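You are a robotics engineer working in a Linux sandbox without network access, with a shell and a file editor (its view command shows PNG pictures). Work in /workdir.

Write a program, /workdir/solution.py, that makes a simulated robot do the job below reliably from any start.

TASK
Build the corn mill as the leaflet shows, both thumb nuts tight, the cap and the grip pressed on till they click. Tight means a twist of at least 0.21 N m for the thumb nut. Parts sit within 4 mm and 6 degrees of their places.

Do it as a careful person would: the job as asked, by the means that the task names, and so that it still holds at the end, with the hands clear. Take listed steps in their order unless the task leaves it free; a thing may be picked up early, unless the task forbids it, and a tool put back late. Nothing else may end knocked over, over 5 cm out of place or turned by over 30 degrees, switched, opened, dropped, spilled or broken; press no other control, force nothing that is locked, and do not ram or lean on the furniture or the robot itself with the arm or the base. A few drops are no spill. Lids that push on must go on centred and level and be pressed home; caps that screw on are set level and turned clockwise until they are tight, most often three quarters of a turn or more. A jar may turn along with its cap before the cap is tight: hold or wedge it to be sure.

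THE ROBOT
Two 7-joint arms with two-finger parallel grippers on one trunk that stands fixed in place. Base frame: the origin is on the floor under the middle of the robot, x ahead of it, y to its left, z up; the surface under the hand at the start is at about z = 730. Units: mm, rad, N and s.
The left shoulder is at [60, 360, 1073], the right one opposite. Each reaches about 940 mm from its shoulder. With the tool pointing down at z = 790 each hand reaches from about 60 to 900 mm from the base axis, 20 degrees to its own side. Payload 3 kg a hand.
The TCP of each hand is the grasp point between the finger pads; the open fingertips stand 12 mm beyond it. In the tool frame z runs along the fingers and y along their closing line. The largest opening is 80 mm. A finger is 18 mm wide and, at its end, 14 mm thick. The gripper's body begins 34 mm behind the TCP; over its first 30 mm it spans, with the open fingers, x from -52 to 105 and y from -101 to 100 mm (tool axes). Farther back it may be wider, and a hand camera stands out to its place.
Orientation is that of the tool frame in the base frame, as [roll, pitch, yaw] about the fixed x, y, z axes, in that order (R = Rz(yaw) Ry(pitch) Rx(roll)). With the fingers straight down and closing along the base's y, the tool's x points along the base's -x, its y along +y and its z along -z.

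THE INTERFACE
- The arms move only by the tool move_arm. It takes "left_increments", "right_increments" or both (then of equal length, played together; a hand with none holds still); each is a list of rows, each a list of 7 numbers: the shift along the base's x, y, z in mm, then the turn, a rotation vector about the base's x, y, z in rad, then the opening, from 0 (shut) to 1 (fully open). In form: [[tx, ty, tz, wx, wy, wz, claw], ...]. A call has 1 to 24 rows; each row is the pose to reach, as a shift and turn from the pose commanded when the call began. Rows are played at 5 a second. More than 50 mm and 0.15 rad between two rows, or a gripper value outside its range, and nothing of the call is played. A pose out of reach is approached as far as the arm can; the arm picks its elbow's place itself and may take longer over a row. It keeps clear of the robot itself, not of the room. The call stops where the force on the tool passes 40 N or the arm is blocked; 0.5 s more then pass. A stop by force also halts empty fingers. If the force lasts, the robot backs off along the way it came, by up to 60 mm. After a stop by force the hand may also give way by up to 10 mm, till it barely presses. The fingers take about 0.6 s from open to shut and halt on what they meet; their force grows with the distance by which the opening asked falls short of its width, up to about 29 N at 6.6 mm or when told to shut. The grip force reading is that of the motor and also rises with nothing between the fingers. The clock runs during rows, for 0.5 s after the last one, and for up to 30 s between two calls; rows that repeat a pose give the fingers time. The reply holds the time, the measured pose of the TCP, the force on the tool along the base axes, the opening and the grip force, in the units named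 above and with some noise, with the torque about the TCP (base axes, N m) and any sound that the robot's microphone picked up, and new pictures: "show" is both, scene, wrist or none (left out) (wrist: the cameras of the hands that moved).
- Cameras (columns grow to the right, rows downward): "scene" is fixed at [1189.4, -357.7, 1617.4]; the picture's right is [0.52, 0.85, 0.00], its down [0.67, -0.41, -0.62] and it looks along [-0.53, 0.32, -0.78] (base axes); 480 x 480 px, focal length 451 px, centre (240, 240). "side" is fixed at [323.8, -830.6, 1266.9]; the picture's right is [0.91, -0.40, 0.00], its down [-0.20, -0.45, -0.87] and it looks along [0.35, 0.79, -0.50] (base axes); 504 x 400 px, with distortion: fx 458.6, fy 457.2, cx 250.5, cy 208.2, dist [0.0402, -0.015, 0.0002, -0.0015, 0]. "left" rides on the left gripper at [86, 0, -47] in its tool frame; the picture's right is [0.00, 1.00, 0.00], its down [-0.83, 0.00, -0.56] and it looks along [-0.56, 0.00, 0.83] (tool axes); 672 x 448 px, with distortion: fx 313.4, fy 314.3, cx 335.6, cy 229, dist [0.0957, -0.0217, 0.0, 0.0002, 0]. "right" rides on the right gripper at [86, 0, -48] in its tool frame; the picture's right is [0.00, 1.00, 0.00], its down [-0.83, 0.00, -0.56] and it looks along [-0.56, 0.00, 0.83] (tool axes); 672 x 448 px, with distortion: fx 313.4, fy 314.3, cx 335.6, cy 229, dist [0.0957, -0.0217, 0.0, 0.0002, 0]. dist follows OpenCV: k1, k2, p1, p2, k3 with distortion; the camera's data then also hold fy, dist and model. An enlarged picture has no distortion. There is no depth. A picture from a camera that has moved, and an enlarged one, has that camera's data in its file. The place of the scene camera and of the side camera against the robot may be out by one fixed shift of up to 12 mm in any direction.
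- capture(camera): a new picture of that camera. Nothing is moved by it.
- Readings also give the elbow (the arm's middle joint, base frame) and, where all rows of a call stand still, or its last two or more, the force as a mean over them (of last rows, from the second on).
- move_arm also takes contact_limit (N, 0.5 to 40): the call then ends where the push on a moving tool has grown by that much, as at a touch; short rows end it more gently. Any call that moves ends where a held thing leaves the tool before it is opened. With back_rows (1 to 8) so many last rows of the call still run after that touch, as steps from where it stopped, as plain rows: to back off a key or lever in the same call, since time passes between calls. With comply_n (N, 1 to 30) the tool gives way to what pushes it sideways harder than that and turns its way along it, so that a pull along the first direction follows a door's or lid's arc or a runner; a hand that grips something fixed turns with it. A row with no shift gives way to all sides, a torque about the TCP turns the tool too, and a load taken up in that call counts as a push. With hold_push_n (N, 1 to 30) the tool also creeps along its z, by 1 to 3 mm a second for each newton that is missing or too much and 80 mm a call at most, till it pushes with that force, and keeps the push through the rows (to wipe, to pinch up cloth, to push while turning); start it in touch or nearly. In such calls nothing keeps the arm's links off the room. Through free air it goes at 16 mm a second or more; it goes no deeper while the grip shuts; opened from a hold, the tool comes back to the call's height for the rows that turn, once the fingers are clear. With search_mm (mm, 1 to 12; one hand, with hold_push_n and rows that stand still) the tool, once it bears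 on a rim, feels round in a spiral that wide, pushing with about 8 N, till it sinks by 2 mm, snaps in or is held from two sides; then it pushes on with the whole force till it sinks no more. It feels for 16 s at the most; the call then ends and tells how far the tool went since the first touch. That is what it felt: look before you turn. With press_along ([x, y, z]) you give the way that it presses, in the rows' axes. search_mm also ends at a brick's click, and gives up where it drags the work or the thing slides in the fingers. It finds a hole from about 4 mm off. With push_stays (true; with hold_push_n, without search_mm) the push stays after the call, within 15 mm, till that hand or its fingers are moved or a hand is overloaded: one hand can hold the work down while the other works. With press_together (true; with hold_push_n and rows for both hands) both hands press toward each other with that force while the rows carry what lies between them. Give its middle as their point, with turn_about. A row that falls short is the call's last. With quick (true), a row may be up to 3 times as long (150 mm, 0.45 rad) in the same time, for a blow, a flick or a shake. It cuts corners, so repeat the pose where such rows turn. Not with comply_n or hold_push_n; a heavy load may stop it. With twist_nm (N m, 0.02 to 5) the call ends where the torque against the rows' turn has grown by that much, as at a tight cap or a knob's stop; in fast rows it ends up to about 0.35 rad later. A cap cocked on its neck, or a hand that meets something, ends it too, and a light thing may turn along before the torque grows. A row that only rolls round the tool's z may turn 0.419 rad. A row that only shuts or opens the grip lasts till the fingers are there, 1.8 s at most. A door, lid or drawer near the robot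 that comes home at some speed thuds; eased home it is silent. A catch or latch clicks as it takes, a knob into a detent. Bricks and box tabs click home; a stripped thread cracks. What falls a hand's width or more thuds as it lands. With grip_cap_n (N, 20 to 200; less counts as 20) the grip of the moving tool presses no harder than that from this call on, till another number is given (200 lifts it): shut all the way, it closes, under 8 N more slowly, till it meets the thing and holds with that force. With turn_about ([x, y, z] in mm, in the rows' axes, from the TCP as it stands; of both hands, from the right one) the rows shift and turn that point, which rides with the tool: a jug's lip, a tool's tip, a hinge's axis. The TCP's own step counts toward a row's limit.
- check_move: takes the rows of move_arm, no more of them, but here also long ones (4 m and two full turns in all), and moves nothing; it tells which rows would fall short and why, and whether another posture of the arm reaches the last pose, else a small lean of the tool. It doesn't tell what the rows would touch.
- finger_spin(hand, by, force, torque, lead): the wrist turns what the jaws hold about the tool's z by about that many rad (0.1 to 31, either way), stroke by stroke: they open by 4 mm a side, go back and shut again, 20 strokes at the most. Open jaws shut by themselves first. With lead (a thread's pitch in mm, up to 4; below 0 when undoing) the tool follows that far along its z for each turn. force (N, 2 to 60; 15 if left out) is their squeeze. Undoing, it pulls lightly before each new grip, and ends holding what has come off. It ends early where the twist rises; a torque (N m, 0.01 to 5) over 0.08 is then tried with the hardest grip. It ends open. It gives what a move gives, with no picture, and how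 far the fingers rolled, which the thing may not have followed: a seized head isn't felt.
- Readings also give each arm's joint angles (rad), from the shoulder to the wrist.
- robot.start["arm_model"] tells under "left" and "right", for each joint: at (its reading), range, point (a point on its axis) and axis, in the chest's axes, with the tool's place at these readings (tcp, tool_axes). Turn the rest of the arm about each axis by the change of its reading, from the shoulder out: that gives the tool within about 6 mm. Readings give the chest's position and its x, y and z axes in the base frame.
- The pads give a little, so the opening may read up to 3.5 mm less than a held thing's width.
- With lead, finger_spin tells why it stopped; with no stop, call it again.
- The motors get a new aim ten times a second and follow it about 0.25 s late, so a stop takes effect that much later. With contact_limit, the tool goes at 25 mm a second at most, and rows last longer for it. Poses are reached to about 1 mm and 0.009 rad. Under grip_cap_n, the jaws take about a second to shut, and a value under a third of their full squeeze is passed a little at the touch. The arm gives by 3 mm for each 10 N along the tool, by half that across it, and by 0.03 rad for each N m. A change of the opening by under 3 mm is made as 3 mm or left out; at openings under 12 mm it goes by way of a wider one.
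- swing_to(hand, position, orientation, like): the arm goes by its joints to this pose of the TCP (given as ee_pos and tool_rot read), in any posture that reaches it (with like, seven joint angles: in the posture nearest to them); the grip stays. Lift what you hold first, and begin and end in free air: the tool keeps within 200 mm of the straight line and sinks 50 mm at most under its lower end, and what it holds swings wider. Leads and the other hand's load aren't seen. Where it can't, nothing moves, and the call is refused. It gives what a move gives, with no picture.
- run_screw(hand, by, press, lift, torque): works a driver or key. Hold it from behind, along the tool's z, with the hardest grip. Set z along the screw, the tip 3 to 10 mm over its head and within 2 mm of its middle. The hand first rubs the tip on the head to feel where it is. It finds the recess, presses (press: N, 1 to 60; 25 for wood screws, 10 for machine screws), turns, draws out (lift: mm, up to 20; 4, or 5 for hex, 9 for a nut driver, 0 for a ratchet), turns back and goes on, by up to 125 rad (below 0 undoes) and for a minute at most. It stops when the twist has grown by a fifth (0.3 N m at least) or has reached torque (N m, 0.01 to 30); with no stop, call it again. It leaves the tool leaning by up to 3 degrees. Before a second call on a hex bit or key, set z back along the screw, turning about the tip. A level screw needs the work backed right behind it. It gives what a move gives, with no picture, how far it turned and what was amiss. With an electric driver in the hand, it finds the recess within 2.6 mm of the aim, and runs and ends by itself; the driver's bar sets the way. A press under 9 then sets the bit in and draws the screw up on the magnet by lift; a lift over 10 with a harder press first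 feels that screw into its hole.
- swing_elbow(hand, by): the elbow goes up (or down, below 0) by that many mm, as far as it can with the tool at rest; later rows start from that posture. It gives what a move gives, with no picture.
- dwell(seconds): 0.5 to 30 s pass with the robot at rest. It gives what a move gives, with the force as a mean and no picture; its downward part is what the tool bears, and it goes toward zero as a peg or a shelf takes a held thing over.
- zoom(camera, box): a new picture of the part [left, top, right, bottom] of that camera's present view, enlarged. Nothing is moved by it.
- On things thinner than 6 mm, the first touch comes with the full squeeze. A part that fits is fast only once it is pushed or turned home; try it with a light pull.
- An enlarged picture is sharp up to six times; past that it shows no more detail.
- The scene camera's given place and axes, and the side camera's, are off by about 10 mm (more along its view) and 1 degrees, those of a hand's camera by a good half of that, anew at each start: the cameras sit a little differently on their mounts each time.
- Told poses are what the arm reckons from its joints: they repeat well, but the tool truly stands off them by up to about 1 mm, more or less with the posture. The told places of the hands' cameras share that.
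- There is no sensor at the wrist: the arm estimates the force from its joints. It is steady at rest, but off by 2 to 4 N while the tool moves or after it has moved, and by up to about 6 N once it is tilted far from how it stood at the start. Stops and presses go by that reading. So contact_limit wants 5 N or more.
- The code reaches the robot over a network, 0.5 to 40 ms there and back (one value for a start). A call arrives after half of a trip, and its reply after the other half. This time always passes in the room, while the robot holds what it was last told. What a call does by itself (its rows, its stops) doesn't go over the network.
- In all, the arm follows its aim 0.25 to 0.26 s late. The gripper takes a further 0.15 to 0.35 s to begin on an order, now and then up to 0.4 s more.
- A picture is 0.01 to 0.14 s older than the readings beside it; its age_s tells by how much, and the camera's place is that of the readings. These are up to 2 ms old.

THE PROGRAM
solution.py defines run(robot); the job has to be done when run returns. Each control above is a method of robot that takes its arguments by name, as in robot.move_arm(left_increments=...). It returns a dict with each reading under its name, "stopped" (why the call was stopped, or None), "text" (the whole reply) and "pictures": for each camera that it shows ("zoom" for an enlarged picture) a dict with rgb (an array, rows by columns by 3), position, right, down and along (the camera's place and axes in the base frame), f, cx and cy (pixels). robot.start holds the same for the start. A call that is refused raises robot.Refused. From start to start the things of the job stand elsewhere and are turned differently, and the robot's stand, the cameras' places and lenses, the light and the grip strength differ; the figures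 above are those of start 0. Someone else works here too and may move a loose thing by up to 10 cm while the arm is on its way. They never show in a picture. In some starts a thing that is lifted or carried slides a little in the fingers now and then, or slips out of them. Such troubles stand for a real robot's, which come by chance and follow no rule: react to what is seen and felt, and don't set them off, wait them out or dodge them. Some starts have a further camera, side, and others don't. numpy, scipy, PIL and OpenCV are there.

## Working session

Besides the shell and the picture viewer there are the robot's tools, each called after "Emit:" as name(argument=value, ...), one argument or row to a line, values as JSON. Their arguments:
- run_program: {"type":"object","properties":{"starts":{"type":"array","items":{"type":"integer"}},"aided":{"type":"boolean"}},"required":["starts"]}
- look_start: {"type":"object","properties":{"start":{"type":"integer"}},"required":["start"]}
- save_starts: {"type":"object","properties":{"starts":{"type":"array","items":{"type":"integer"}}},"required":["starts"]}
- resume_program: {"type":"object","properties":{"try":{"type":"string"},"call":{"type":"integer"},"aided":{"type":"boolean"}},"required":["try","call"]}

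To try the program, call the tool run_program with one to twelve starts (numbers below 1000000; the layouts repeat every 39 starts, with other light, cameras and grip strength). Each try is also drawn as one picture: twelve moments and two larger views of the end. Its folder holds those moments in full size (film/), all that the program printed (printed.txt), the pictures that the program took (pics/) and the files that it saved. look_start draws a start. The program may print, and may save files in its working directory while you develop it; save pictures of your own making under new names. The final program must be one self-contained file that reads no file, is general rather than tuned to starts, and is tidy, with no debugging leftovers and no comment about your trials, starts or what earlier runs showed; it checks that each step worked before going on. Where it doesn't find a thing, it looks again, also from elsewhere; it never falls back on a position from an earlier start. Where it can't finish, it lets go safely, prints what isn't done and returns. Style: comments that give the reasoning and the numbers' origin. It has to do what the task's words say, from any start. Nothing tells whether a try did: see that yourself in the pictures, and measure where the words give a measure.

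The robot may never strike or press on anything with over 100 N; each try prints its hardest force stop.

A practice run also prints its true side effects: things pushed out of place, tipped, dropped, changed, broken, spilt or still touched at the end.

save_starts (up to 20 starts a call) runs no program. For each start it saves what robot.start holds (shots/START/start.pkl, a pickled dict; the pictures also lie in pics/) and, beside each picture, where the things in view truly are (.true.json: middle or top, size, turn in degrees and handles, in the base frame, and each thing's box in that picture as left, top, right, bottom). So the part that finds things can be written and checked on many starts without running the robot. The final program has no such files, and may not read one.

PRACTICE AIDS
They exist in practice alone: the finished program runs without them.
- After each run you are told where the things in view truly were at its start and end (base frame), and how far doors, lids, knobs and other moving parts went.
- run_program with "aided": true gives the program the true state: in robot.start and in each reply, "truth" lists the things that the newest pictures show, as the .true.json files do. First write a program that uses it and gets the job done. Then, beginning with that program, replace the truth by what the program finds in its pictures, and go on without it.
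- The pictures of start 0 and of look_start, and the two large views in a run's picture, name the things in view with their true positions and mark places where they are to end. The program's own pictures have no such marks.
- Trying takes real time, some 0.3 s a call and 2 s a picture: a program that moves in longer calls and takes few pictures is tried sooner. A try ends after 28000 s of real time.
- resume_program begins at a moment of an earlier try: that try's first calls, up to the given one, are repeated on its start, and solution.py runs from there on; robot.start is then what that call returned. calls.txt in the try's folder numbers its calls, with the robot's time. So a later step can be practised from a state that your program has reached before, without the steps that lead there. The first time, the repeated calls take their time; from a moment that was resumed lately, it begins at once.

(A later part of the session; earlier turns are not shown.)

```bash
        for *place, yaw, pitch in SURVEY:
            axes = rot_z(arm.sign * yaw) @ rot((0, pitch, 0)) @ DOWN
            self.follow(arm, pose(np.add(place, shift) * (1, arm.sign, 1), axes))
            views.append(arm.capture())
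        return views

    def first_look(self, shift):
        """Calibrates both cameras roughly and finds the base, the board and the leaflet. Returns the pictures."""
        world, views, places = self.world, [], []
        for arm in self.arms:
            arm.mount = np.eye(4)
            own = self.pictures(arm, shift)
            arm.mount, features = calibrate(own)
            arm.white = white_of(own)
            for view in own:
                view.set_mount(arm.mount)
                view.white = arm.white
            views += own
            places.append(features)
        leaflet = fit_leaflet(np.vstack(places))
        world.fixtures = [leaflet] if leaflet else []
        if leaflet and world.find("base", views) > 0.4:
            world.poses["base"] = pose(np.r_[world.poses["base"][:2, 3], BOARD_Z], rot_z(heading(world.poses["base"])))
            world.find_board(views)
        return views

    def survey(self, wanted):
        """Looks over the whole work place, from new places each time, till the wanted parts are found."""
        world = self.world
        for shift in SURVEY_SHIFTS:
            if world.board is None:
                views = self.first_look(shift)
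                if world.board is None:
                    continue
            else:
                views = [view for arm in self.arms if not arm.held for view in self.pictures(arm, shift)]
                world.follow_mill(views)
            loose = [name for name in SEARCH_ORDER if name not in world.built + [arm.held for arm in self.arms]]
            for name in loose:
                if name in world.poses:
                    world.confirm(name, views)
            for name in loose:
                if name not in world.poses:
                    world.find(name, views)
            if all(name in world.poses for name in wanted):
                return
        raise Trouble("not found: " + ", ".join(name for name in wanted if name not in world.poses))

    def calibrate_on_base(self, arm):
        """Corrects the camera's mount with the base as its target, seen from four sides."""
        world, views = self.world, []
        over = world.poses["base"][:3, 3] + UP * (STUD_TOP + 50)
        for turn in (0.9, -0.3, -1.5, -2.7):
            self.travel(arm, pose(over, tool_axes(arm.azimuth(over) + arm.sign * turn)))
            views.append(arm.capture())
        T, seen = best_fit(SHAPES["base"], [world.poses["base"]], views, world.things("base"), reach=4.0,
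                           spread=(5, 5, 0.01, 1e-4, 1e-4, 0.1), remount=True)
        if seen < 0.6:
            raise Trouble("the base is not where it was")
        world.poses["base"], arm.mount = T, views[0].mount

    def find_front(self):
        """Turns the base's pose so that -y is its lettered side, the one that faces the reader in the leaflet."""
        world, arm = self.world, self.arms[1]
        base = world.poses["base"] @ pose(R=rot_z(np.pi * (world.poses["base"][0, 1] < 0)))
        self.travel(arm, base @ pose((0, -170, 150), rot_z(np.pi / 2) @ rot((0, 0.2, 0)) @ DOWN))
        x, z = np.meshgrid(np.arange(-112, 112, 0.5), np.arange(6.0, 13.0))
        side = apply(base, np.stack([x, 0 * x - 60, z], -1))
        view = arm.zoom(side.reshape(-1, 3), 5.0)
        shade = np.log(sample(view.smooth, view.project(side))[..., 0] + 10)
        pattern = abs(shade - cv2.GaussianBlur(shade, (25, 1), 6))
        shown = visible(view, side.reshape(-1, 3), world.things("base")).reshape(x.shape)
        # The letters fill the middle 120 mm of that side; the rest of it is plain.
        letters, plain = (pattern[shown & where] for where in (abs(x) < 55, abs(x) > 68))
        away = min(len(letters), len(plain)) > 100 and np.median(letters) < 2 * np.median(plain)
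        world.poses["base"] = base @ pose(R=rot_z(np.pi * away))

    def look_at(self, arm, shape, starts, hiding, margin=8.0, **options):
        """Fits a shape, expected at one of the starts, to an enlarged picture: its pose and the quality."""
        view = arm.zoom(np.vstack([apply(T, shape.hull) for T in starts]), margin)
        return best_fit(shape, starts, [view], hiding, **options)

    def hiding(self, arm, *but, tool=None):
        """What may hide a thing from an arm's camera, the part in its fingers included."""
        held = [(shape_of(arm.held), (arm.T if tool is None else tool) @ arm.hold)] if arm.held else []
        return self.world.things(arm.held, *but) + held

    def look_at_loose(self, arm, name):
        """Measures a loose part from close by, whichever way it lies."""
        world, shape, T = self.world, shape_of(name), self.world.poses[name]
        view, others = arm.zoom(apply(T, shape.hull), 15.0), world.things(name)
        found = best_fit(shape, [T], [view], others, reach=5.0, spread=(4, 4, 2, 0.1, 0.1, 0.1))
        if found[1] < GOOD:
            again = world.lie(name, apply(T, shape.middle), heading(T), [view], GOOD)
            found = again if again[1] > found[1] + 0.04 else found
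        if found[1] < SEEN:
            del world.poses[name]
            raise Trouble(f"the {name} is not where it was")
        world.poses[name] = world.stood(name, found[0])

    def look_in_hand(self, arm):
        """Measures how the part sits in the fingers. It may have slid down or swung about the closing
        line; the many-sided walls also turn as the pads close on them."""
        name, axes = arm.held, arm.T[:3, :3]
        T, pinch = arm.T @ arm.hold, apply(arm.T, (0, 0, 6))
        twists = np.arange(-4, 5) * {"pan": 0.035, "hopper": 0.035, "crank": 0.07}.get(name, 0)
        changes = sorted(set(itertools.product((0, 4, 8), (0, -0.12, 0.12, -0.24, 0.24), twists)),
                         key=lambda change: np.abs(change) @ (0.02, 1, 0.5))
        starts = [shifted(turned(T, rot(swing * axes[:, 1]) @ rot(twist * T[:3, 2]), pinch), -drop * UP)
                  for drop, swing, twist in changes]
        view = arm.zoom(apply(T, shape_of(name).hull), 12.0)
        T, seen = best_fit(shape_of(name), starts, [view], [], spread=(2, 1.5, 3, 0.04, 0.1, 0.08), axes=axes,
                           pivot=apply(inv(T), pinch))
        if seen < SEEN:
            raise Trouble(f"the {name} is not seen in the fingers")
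        arm.hold = inv(arm.T) @ T


# ----------------------------------------------------------------------------------------------
# Building the mill
# ----------------------------------------------------------------------------------------------

# The leaflet's steps. For each part: what takes it, and the heights of its foot over the foot of
# the base where it first meets that, where the fingers let go of it, and where it is home.
# The bridge is let go early, since the shaft would meet the palm; the nuts stop on their threads,
# the cap and the grip on their catches.
Step = collections.namedtuple("Step", "onto first free home")
STEPS = {"pan": Step("peg", 40, 18, 18), "bed": Step("peg", 52, 40, 40), "runner": Step("bed", 82, 62, 62),
         "hopper": Step("runner", 104, 84, 84), "shaft": Step("bed", 82, 52, 52), "bridge": Step("posts", 162, 147, 140),
         "nut1": Step("post", 162, 157, 150), "nut2": Step("post", 162, 157, 150), "bush": Step("shaft", 193, 141, 141),
         "crank": Step("shaft", 193, 160, 160), "cap": Step("shaft", 193, 184, 180), "grip": Step("crank", 200, 176, 172)}
# How far each of those may be from where it was last seen (mm, rad), about its foot.
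PLAY = {"shaft": (0.5, 0.5, 0.3, 0.02, 0.02, 1e-4), "crank": (1, 1, 0.5, 0.02, 0.02, 0.1), "posts": (1, 1, 0.3, 1e-4, 1e-4, 0.005)}
PITCH = 1.25  # of the studs' thread, M8
TIGHT = 0.25  # N m: a fifth over what the task asks
TOUCH = 7.0  # N: well over the 2 to 4 N by which the force reading wanders
TRIES = 5


class Builder(Observer):
    def seat(self, name, height=None):
        """The pose that a part has in the mill, at home or at another height."""
        x, y, turn = {"nut1": (-STUD_X, 0, 0), "nut2": (STUD_X, 0, 0), "crank": (0, 0, -np.pi / 2),
                      "grip": (0, -PIN_X, 0)}.get(name, (0, 0, 0))
        return self.world.poses["base"] @ pose((x, y, height or STEPS[name].home), rot_z(turn))

    def goal(self, name):
        return self.seat(name, STEPS[name].free)

    def height(self, T):
        return T[2, 3] - self.world.poses["base"][2, 3]

    # Taking a part and letting it go

    def sighting(self, name, part, tool):
        """A pose with the tool's axes from which the camera sees all of the part."""
        shape = shape_of(name)
        along = apply(inv(tool), apply(part, shape.middle))[2]
        return backed(tool, max(40.0, 55 + 0.6 * min(shape.radius, 85) - along))

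    def pick(self, name, goal):
        """Takes a part in a way that suits its goal. Returns the plan."""
        world, width = self.world, PINCH[kind(name)][0]
        for _ in range(3):
            plan = self.planner.plan(name, world.poses[name], goal)
            if not plan:
                raise Trouble(f"there is no room to take the {name}")
            arm = plan.arm
            arm.opening = width + SPARE
            self.travel(arm, self.sighting(name, plan.pick, plan.pick @ plan.grasp))
            self.look_at_loose(arm, name)
            tool = nearest_spin(name, world.poses[name], plan.pick) @ plan.grasp
            change = inv(plan.pick @ plan.grasp) @ tool
            if np.linalg.norm(change[:3, 3]) < 8 and np.linalg.norm(rotvec(change[:3, :3])) < 0.08:
                break
        else:
            raise Trouble(f"the {name} looks different each time")
        if arm.move(backed(tool, 30), tool, contact_limit=10, rest=1) and np.linalg.norm(arm.p - tool[:3, 3]) > 2.5:
            raise Trouble(f"the hand met something on its way to the {name}")
        self.settle(arm, tool)
        arm.set_opening(0)
        if not max(width - 4.5, 0.5) < arm.gap < width + 2.5:
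            raise Trouble(f"the fingers closed to {arm.gap:.1f} mm on the {name}")
        arm.held, arm.hold = name, inv(plan.grasp)
        del world.poses[name]
        self.go(arm, shifted(arm.T, 35 * UP), step=15.0)
        return plan

    def release(self, arm):
        """Opens the fingers and draws the hand up till its camera sees the part."""
        name, T = arm.held, arm.T @ arm.hold
        self.world.poses[name], arm.held = T, None
        arm.set_opening(PINCH[kind(name)][0] + SPARE)
        self.go(arm, raised(arm.T, self.sighting(name, T, arm.T)[2, 3]), step=25.0, rest=1)

    def set_down(self, arm, spot):
        self.travel(arm, shifted(spot, 25 * UP) @ inv(arm.hold))
        self.look_in_hand(arm)
        tool = nearest_spin(arm.held, spot, arm.T @ arm.hold) @ inv(arm.hold)
        self.go(arm, shifted(tool, 12 * UP), rest=1)
        arm.move(shifted(tool, -3 * UP), contact_limit=TOUCH)
        self.release(arm)

    def plan_in_turn(self, name, T):
        """The plan for a part at T as it will be when the parts before it are in the mill."""
        later = copy.copy(self.world)
        later.poses = dict(later.poses, **{part: self.seat(part) for part in itertools.takewhile(name.__ne__, STEPS)})
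        return Planner(later, self.arms, margin=5.0).plan(name, T, self.goal(name))

    def make_reachable(self, name):
        """Lays a part aside if it could not be built in from where it is when its turn comes."""
        if self.plan_in_turn(name, self.world.poses[name]):
            return
        for spot in self.planner.spots(name, rot_z(np.pi / 2))[:8]:
            if self.plan_in_turn(name, spot) and self.planner.plan(name, self.world.poses[name], spot):
                plan = self.pick(name, spot)
                self.set_down(plan.arm, plan.place)
                return

    # Putting it in

    def receiver(self, name):
        """The shape and the pose of what takes a part."""
        onto = STEPS[name].onto
        foot = shifted(self.seat(name), -UP * STEPS[name].home)
        return SHAPES[onto], self.world.poses.get(onto, foot)

    def lookout(self, arm, tool):
        """The free pose near tool from which the camera sees most of the receiver, past the held part."""
        onto, best = STEPS[arm.held].onto, (-1.0, None)
        shape, T = self.receiver(arm.held)
        for x, y in itertools.product((0, -25, -50), (0, -45, 45)):
            P = self.planner.clear(arm, shifted(tool, tool[:3, :3] @ (x, y, 0) * (1, 1, 0)))
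            lens = arm.lens_at(P)
            shown = len(model_edges(lens, shape, T, self.hiding(arm, onto, "base", tool=P))[0])
            merit = shown / len(shape.edges(apply(inv(T), lens.eye))[0]) * (1 - np.linalg.norm(P[:3, 3] - tool[:3, 3]) / 350)
            if merit > best[0] and arm.solve(P) is not None:
                best = (merit, P)
        return best[1]

    def look_at_mill(self, arm):
        """Measures the base, then the receiver. Returns the pose in which the held part meets it."""
        world, name = self.world, arm.held
        onto = STEPS[name].onto
        T, seen = self.look_at(arm, SHAPES["base"], [world.poses["base"]], self.hiding(arm, "base"),
                               spread=(1.5, 1.5, 0.5, 1e-4, 1e-4, 0.01))
        if seen > SEEN:
            world.move_mill(T)
        shape, T = self.receiver(name)
        T, seen = self.look_at(arm, shape, [T], self.hiding(arm, onto, "base"), pivot=np.zeros(3),
                               spread=PLAY.get(onto, (1, 1, 0.3, 1e-3, 1e-3, 1e-4)))
        if seen < SEEN:
            raise Trouble("the mill is not where it was")
        if onto in world.poses:
            world.poses[onto] = T
        entry = self.seat(name, STEPS[name].first)
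        entry[:2, 3] = apply(T, (PIN_X * (onto == "crank"), 0, entry[2, 3] - T[2, 3]))[:2]
        if name == "bridge":
            entry[:3, :3] = T[:3, :3]
        return entry

    def lower(self, arm, entry):
        """Brings the held part over its entry and lets it down till it touches."""
        name, step = arm.held, STEPS[arm.held]
        entry = nearest_spin(name, entry, arm.T @ arm.hold)
        tool = entry @ inv(arm.hold)
        self.go(arm, raised(tool, arm.p[2]), shifted(tool, 18 * UP), step=30.0)
        self.go(arm, shifted(tool, 8 * UP), rest=1)
        self.settle(arm, shifted(tool, 8 * UP))
        way = [shifted(tool, (step.free - step.first - 3 * (name != "bridge")) * UP)]
        if name == "bush":  # the shaft leans till the bush takes it along to the middle of the bridge
            across = (self.world.poses["bridge"] - entry)[:3, 3] * (1, 1, 0)
            way = [shifted(tool, -12 * UP), shifted(tool, across - 30 * UP), shifted(way[0], across)]
        arm.move(*way, contact_limit=TOUCH)

    def is_down(self, arm):
        """Tells whether the held part is as deep as it should be; it may have slid in the fingers."""
        def short():
            return self.height(arm.T @ arm.hold) - STEPS[arm.held].free

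        if abs(short()) > 2:
            self.look_in_hand(arm)
        return short() < 2

    def insert(self, arm, place):
        name = arm.held
        for _ in range(3):
            over = shifted(nearest_spin(name, self.goal(name), place), UP * (STEPS[name].first - STEPS[name].free + 15))
            self.travel(arm, self.lookout(arm, over @ inv(arm.hold)))
            self.look_in_hand(arm)
            self.lower(arm, self.look_at_mill(arm))
            if self.is_down(arm):
                return
            if not PINCH[kind(name)][1]:  # a part that is held by its wall would give way under the push
                arm.play([arm.T] * 3, hold_push_n=10, search_mm=3, press_along=[0, 0, -1])
                if self.is_down(arm):
                    return
        raise Trouble(f"the {name} does not go on")

    def measure_in_mill(self, arm, name):
        """Measures a part that was let go in the mill, at whatever height it has stuck. Returns its height."""
        world, step = self.world, STEPS[name]
        T = pose(world.poses[name][:3, 3], rot_z(heading(world.poses[name])))
        expected = min(self.height(T), step.free) if name != "bridge" else step.home
        heights = sorted(np.arange(step.home, step.first + 1, 3.0), key=lambda height: abs(height - expected))
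        starts = [shifted(T, UP * (height - self.height(T))) for height in heights]
        T, seen = self.look_at(arm, shape_of(name), starts, world.things(name), spread=(2, 2, 3, 0.015, 0.015, 0.05))
        if seen < SEEN:
            raise Trouble(f"the {name} is not seen in its place")
        world.poses[name] = T
        return self.height(T)

    def come_over(self, arm, name, height):
        """Brings the upright tool down on a part's axis, till the TCP is so high over its foot."""
        tool = pose(apply(self.world.poses[name], (0, 0, height)), tool_axes(yaw_and_lean(arm.T[:3, :3])[0]))
        self.follow(arm, raised(tool, max(arm.p[2], tool[2, 3] + 30)), shifted(tool, 30 * UP))
        return arm.move(tool, contact_limit=TOUCH, rest=1)

    def run_down(self, arm, name):
        """Turns a nut down to the bridge with long strokes of the wrist, and a little further."""
        stroke, wide = 4.5, PINCH["nut"][0] + 8  # the last joint's range is 5.7 rad
        to_go = (self.height(self.world.poses[name]) - STEPS[name].home) / PITCH * 2 * np.pi + 3
        end = arm.azimuth(arm.p) + arm.sign * arm.limits[6].mean() - stroke / 2
        turn = max(arm.wrist_yaw(yaw_and_lean(arm.T[:3, :3])[0], arm.p) - end, 0)
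        while True:
            arm.roll(-turn, 0)
            to_go -= turn
            if to_go <= 0:
                break
            sink = min(turn, max(to_go + turn - 3, 0)) * PITCH / (2 * np.pi)
            turn = min(stroke, to_go + 1)
            arm.roll(turn, wide, sink)
        arm.set_opening(wide)

    def tighten(self, arm, name):
        for _ in range(3):
            if self.come_over(arm, name, 16):
                raise Trouble(f"the hand met something on its way to the {name}")
            self.run_down(arm, name)
            if self.measure_in_mill(arm, name) < STEPS[name].home + 1.5:
                reply = arm.read(self.robot.finger_spin(hand=arm.side, by=2, force=60, torque=TIGHT, lead=PITCH))
                arm.opening = arm.gap
                if "torque asked for" in reply["text"]:
                    return
        raise Trouble(f"the {name} does not get tight")

    def press(self, arm, name):
        """Presses the cap or the grip home with the shut fingertips. A push fit takes up to 24 N."""
        for force in (26, 30):
            arm.set_opening(0)
            self.come_over(arm, name, shape_of(name).hull[:, 2].max() + 8)
            reply = arm.play([arm.T] * 8, hold_push_n=force)
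            self.go(arm, shifted(arm.T, 30 * UP), step=15.0)
            arm.set_opening(45)
            if self.measure_in_mill(arm, name) < STEPS[name].home + 1.5:
                return
        raise Trouble(f"the {name} does not click home")

    def build_in(self, name):
        plan = self.pick(name, self.goal(name))
        arm = plan.arm
        self.insert(arm, plan.place)
        self.release(arm)
        height = self.measure_in_mill(arm, name)
        if kind(name) == "nut":
            self.tighten(arm, name)
        elif name in ("cap", "grip"):
            self.press(arm, name)
        elif height > STEPS[name].home + 2.5:
            raise Trouble(f"the {name} is not home")
        self.world.built.append(name)

    def build(self):
        self.survey(["base", *STEPS])
        self.world.fixtures.append((SOCKET, self.world.poses["shaft"]))
        for arm in self.arms:
            self.calibrate_on_base(arm)
        self.find_front()
        for name in STEPS:
            self.make_reachable(name)
        self.steps()

    def steps(self):
        for name in STEPS:
            if name not in self.world.built:
                self.build_in(name)
        for arm in self.arms:
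            self.park(arm)


def run(robot):
    Builder(robot).build()
EOF
python3 - <<'EOF'
from ed import *
sub('d','Also returns the features\' places and the median miss.','Also returns the features\' places.')
sub('d','np.zeros((0, 3)), np.inf','np.zeros((0, 3))')
sub('d','places[good], np.median(abs(miss[good]))','places[good]')
sub('h','def backed(T','''def nearest_spin(name, T, like):
    """Of the poses in which a part looks the same as in T, the one that is most like another."""
    if shape_of(name).round:
        return pose(T[:3, 3], rot_between(like[:3, 2], T[:3, 2]) @ like[:3, :3])
    return max(spins(name, T), key=lambda spin: spin[:3, 0] @ like[:3, 0])


def backed(T''')
sub('f','''    def raise_elbow(self):''','''    def roll(self, angle, opening, sink=0.0):
        """Opens or shuts the fingers, sinks, and turns the upright tool on the spot. These rows count
        from the commanded pose: corrections would pile up while the fingers hold something fixed."""
        self.opening, count = opening, int(abs(angle) / 0.41) + 1  # a row that only rolls may turn 0.419 rad
        rows = [(0 * UP, 0 * UP, opening)] + [(-sink * UP, angle * k / count * UP, opening) for k in range(sink == 0, count + 1)]
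        stopped = self.send(rows)["stopped"]
        if stopped:
            raise Trouble(stopped)

    def raise_elbow(self):''')
# debug wrapper
between('z_debug.py','_fit = fit','def traced','''_best = best_fit
def best_fit(shape, starts, views, others, *a, **k):
    t = time.time(); R, q = _best(shape, starts, views, others, *a, **k)
    who = sys._getframe(1).f_code.co_name
    if who not in ('lie', 'confirm') or who == 'lie' and len(views) == 1:
        names = {id(s): n for n, s in SHAPES.items()}; name = names.get(id(shape), '?'); who = sys._getframe(2).f_code.co_name if who == 'look_at' else who
        DBG['n'] += 1; v = views[-1]; T = starts[0]
        P('  fit', DBG['n'], who, name, 'at', R[:3, 3].round(1), 'tilt %.1f' % tilt(R), dstr(T, R), 'q %.2f' % q, '%.1fs' % (time.time() - t) if time.time() - t > 1 else '')
        im = (255 * (v.rgb[..., ::-1] / 255.) ** .7).astype(np.uint8).copy()
        for u in model_edges(v, shape, R, others)[1]: cv2.circle(im, tuple((u * 8).astype(int).tolist()), 10, (255, 0, 255), -1, cv2.LINE_AA, 3)
        im = im[::-1, ::-1].copy(); cv2.putText(im, '%d %s %s %.2f' % (DBG['n'], who, name, q), (5, 28), 0, 1, (0, 255, 255), 2)
        cv2.imwrite('fit_%03d.jpg' % DBG['n'], im)
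        DBG['fits'].append(dict(n=DBG['n'], who=who, name=name, starts=starts, T0=T, T=R, views=[slim(v) for v in views], a=a, k=k, others=[(names[id(s)], X) for s, X in others if id(s) in names]))
    return R, q
''')
between('z_debug.py',"traced(World, 'find'",'def run(robot)','''traced(World, 'find', lambda s, r, name, *a: '%s q%.2f %s' % (name, r, '%s t%.0f' % (apply(s.poses[name], shape_of(name).middle).round(), tilt(s.poses[name])) if name in s.poses else 'NONE'))
traced(Observer, 'calibrate_on_base', lambda s, r, arm: '%s %s' % (arm.mount[:3, 3], np.degrees(rotvec(arm.mount[:3, :3]))))
traced(Observer, 'first_look', lambda s, r, *a: ' '.join('%s %s' % (arm.mount[:3, 3], np.degrees(rotvec(arm.mount[:3, :3]))) for arm in s.arms))
traced(Observer, 'look_in_hand', lambda s, r, arm: 'hold %s %s' % (arm.hold[:3, 3], arm.hold[:3, 2].round(3)))
traced(Observer, 'find_front', lambda s, r: 'heading %.1f' % np.degrees(heading(s.world.poses['base'])))
traced(Builder, 'lower', lambda s, r, arm, e: 'foot h %.1f off %s' % (s.height(arm.T @ arm.hold), (arm.T @ arm.hold - e)[:2, 3]))
traced(Builder, 'measure_in_mill', lambda s, r, arm, name: '%s h %.1f (home %s)' % (name, r, STEPS[name].home))
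_pictures = Observer.pictures
def pictures(s, arm, shift):
    vs = _pictures(s, arm, shift); DBG.setdefault('survey', []).append((DBG['calls'], arm.side, vs)); return vs
Observer.pictures = pictures
_pick = Builder.pick
def pick(s, name, *a, **k):
    P('==== pick', name)
    st = dict(poses=s.world.poses, board=s.world.board, fixtures=[((f.solids[0].low, f.solids[0].high) if f is not SOCKET else None, T) for f, T in s.world.fixtures],
              built=s.world.built, arms=[dict(mount=x.mount, white=x.white, opening=x.opening) for x in s.arms], start={k: v for k, v in s.robot.start.items() if k != 'pictures'},
              pictures={k: s.robot.start['pictures'][k] for k in ('left', 'right')}, calls=DBG['calls'],
              extra={k: v for k, v in s.__dict__.items() if k not in ('robot', 'arms', 'world', 'planner')})
    pickle.dump(st, open('state_%03d_%s.pkl' % (DBG['calls'], name), 'wb'))
    return _pick(s, name, *a, **k)
Builder.pick = pick
def restore(robot, path):
    st = pickle.load(open(path, 'rb')); robot.start = dict(st['start'], pictures=st['pictures']); B = Builder(robot); DBG['calls'] = st['calls']
    if 'leaflet' in st: st['fixtures'] = [(st['leaflet'][:2], st['leaflet'][2])]; st['built'] = ['base'] + st['built']
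    B.world.poses, B.world.board, B.world.built = st['poses'], st['board'], st['built']; B.__dict__.update(st['extra'])
    B.world.fixtures = [(Shape(Box('paper', *zip(*f))) if f else SOCKET, T) for f, T in st['fixtures']]
    rep = robot.dwell(seconds=0.5)
    for x, d in zip(B.arms, st['arms']): x.__dict__.update(d); x.read(rep)
    return B
''')
sub('z_debug.py',"finally: pickle.dump(DBG['fits'], open('fits.pkl', 'wb')); P('end')","finally:\n        pickle.dump(DBG['fits'], open('fits.pkl', 'wb')); pickle.dump([(c, sd, [slim(v) for v in vs]) for c, sd, vs in DBG.get('survey', [])], open('survey.pkl', 'wb')); P('end', time.strftime('%H:%M:%S'))")
sub('z_debug.py',"' | '.join(extra)[:420])","' | '.join(extra).replace('the force on the tool changed by as much as was asked; the commanded pose now lies on the row\\'s line, as far along as the tool got', 'TOUCH')[:420])")
between('dev.py',"    B.world.poses,B.world.board","    for a,d in zip",'''    if 'leaflet' in st: st['fixtures'] = [(st['leaflet'][:2], st['leaflet'][2])]; st['built'] = ['base'] + st['built']
    B.world.poses, B.world.board, B.world.built = st['poses'], st['board'], st['built']
    B.world.fixtures = [(Shape(Box('paper', *zip(*f))) if f else SOCKET, T) for f, T in st['fixtures']]
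''')
EOF
cat > x_top.py <<'EOF'
def main(robot):
    B=restore(robot,'/workdir/runs/012_start0/state_210_nut1.pkl'); W=B.world; L,R=B.arms
    L.mount=pose((-2.37,-.32,10.41),rot(np.radians((.22,0,.16)))); R.mount=pose((.31,1.6,-8.0),rot(np.radians((.32,-.24,-.39))))
    W.poses['base'][2,3]=742; W.poses['base']=W.poses['base']@pose(R=rot_z(np.pi))
    for n in STEPS: W.poses[n]=B.seat(n) if n in W.built else W.resting(shape_of(n),rot_z(heading(W.poses[n])),apply(W.poses[n],shape_of(n).middle))
    for n in ('bush','crank','cap','grip'): B.build_in(n)
    for arm in B.arms: B.park(arm)
EOF
./build.sh z_debug.py x_top.py; cat > t6.py <<'EOF'
from dev import *
B=offline('runs/012_start0/state_210_nut1.pkl'); W=B.world
W.poses['base'][2,3]=742; W.poses['base']=W.poses['base']@pose(R=rot_z(np.pi))
for n in STEPS: W.poses[n]=B.seat(n) if n in W.built else W.resting(shape_of(n),rot_z(heading(W.poses[n])),apply(W.poses[n],shape_of(n).middle))
for n in ('bush','crank','cap','grip'):
    p=B.planner.plan(n,W.poses[n],B.goal(n)); print(n,p and (p.cost,p.arm.side,(p.place@p.grasp)[:3,2:].T))
    a=p.arm; a.held,a.hold=n,inv(p.grasp); a.gap=PINCH[n][0]; a.opening=0
    over = shifted(p.place, UP * (STEPS[n].first - STEPS[n].free + 15))@inv(a.hold); print(B.lookout(a,over)[:3,3]-over[:3,3]); a.held=None
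    W.poses[n]=B.seat(n); print(W.poses[n][:3,3])
EOF
python3 t6.py
```

```text
1712 solution.py
bush (np.float64(1.286497084475834), 'left', array([[ -0.  ,  -0.  ,  -1.  ],
       [645.56, -32.67, 904.5 ]]))
[ 0.  0. 12.]
[645.56 -32.67 883.  ]
crank (np.float64(1.4378634590356745), 'right', array([[ -0.  ,  -0.  ,  -1.  ],
       [645.56, -32.67, 917.  ]]))
[-25.     0.36  12.  ]
[645.56 -32.67 902.  ]
cap (np.float64(0.8648781622157767), 'right', array([[ -0.17,  -0.11,  -0.98],
       [646.25, -32.21, 943.61]]))
[ 0.  0. 12.]
[645.56 -32.67 922.  ]
grip (np.float64(0.21940145204356223), 'right', array([[ -0.  ,  -0.  ,  -1.  ],
       [581.57, -31.74, 950.  ]]))
[ 0.  0. 12.]
[581.57 -31.74 914.  ]
```

```bash
cd /workdir && ls && wc -l src/*.py *.py
```

```text
__pycache__
ba.py
build.sh
cal.pkl
cal8.pkl
dev.py
ed.py
fm.py
geo.py
geo2.py
m1.png
mont.py
pics
runs
shots
solution.py
src
start0
t1.py
t2.py
t3.py
t4.py
t5.py
t6.py
t7.py
tfind.py
tmodel.py
tools_m.py
tplan.py
x_elbow.py
x_hand.py
x_model.py
x_nut.py
x_top.py
xlib.py
z_debug.py
    93 src/a_head.py
   158 src/b_shapes.py
    61 src/c_parts.py
   153 src/d_view.py
   141 src/e_fit.py
   184 src/f_arm.py
   198 src/g_world.py
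   168 src/h_plan.py
   457 src/i_build.py
    46 ba.py
    28 dev.py
     6 ed.py
     9 fm.py
    68 geo.py
     7 geo2.py
    12 mont.py
  1712 solution.py
    22 t1.py
    14 t2.py
    22 t3.py
    15 t4.py
    18 t5.py
     9 t6.py
    16 t7.py
    24 tfind.py
   106 tmodel.py
    17 tools_m.py
    16 tplan.py
    25 x_elbow.py
    10 x_hand.py
    14 x_model.py
    39 x_nut.py
     7 x_top.py
    38 xlib.py
    92 z_debug.py
  4005 total
```

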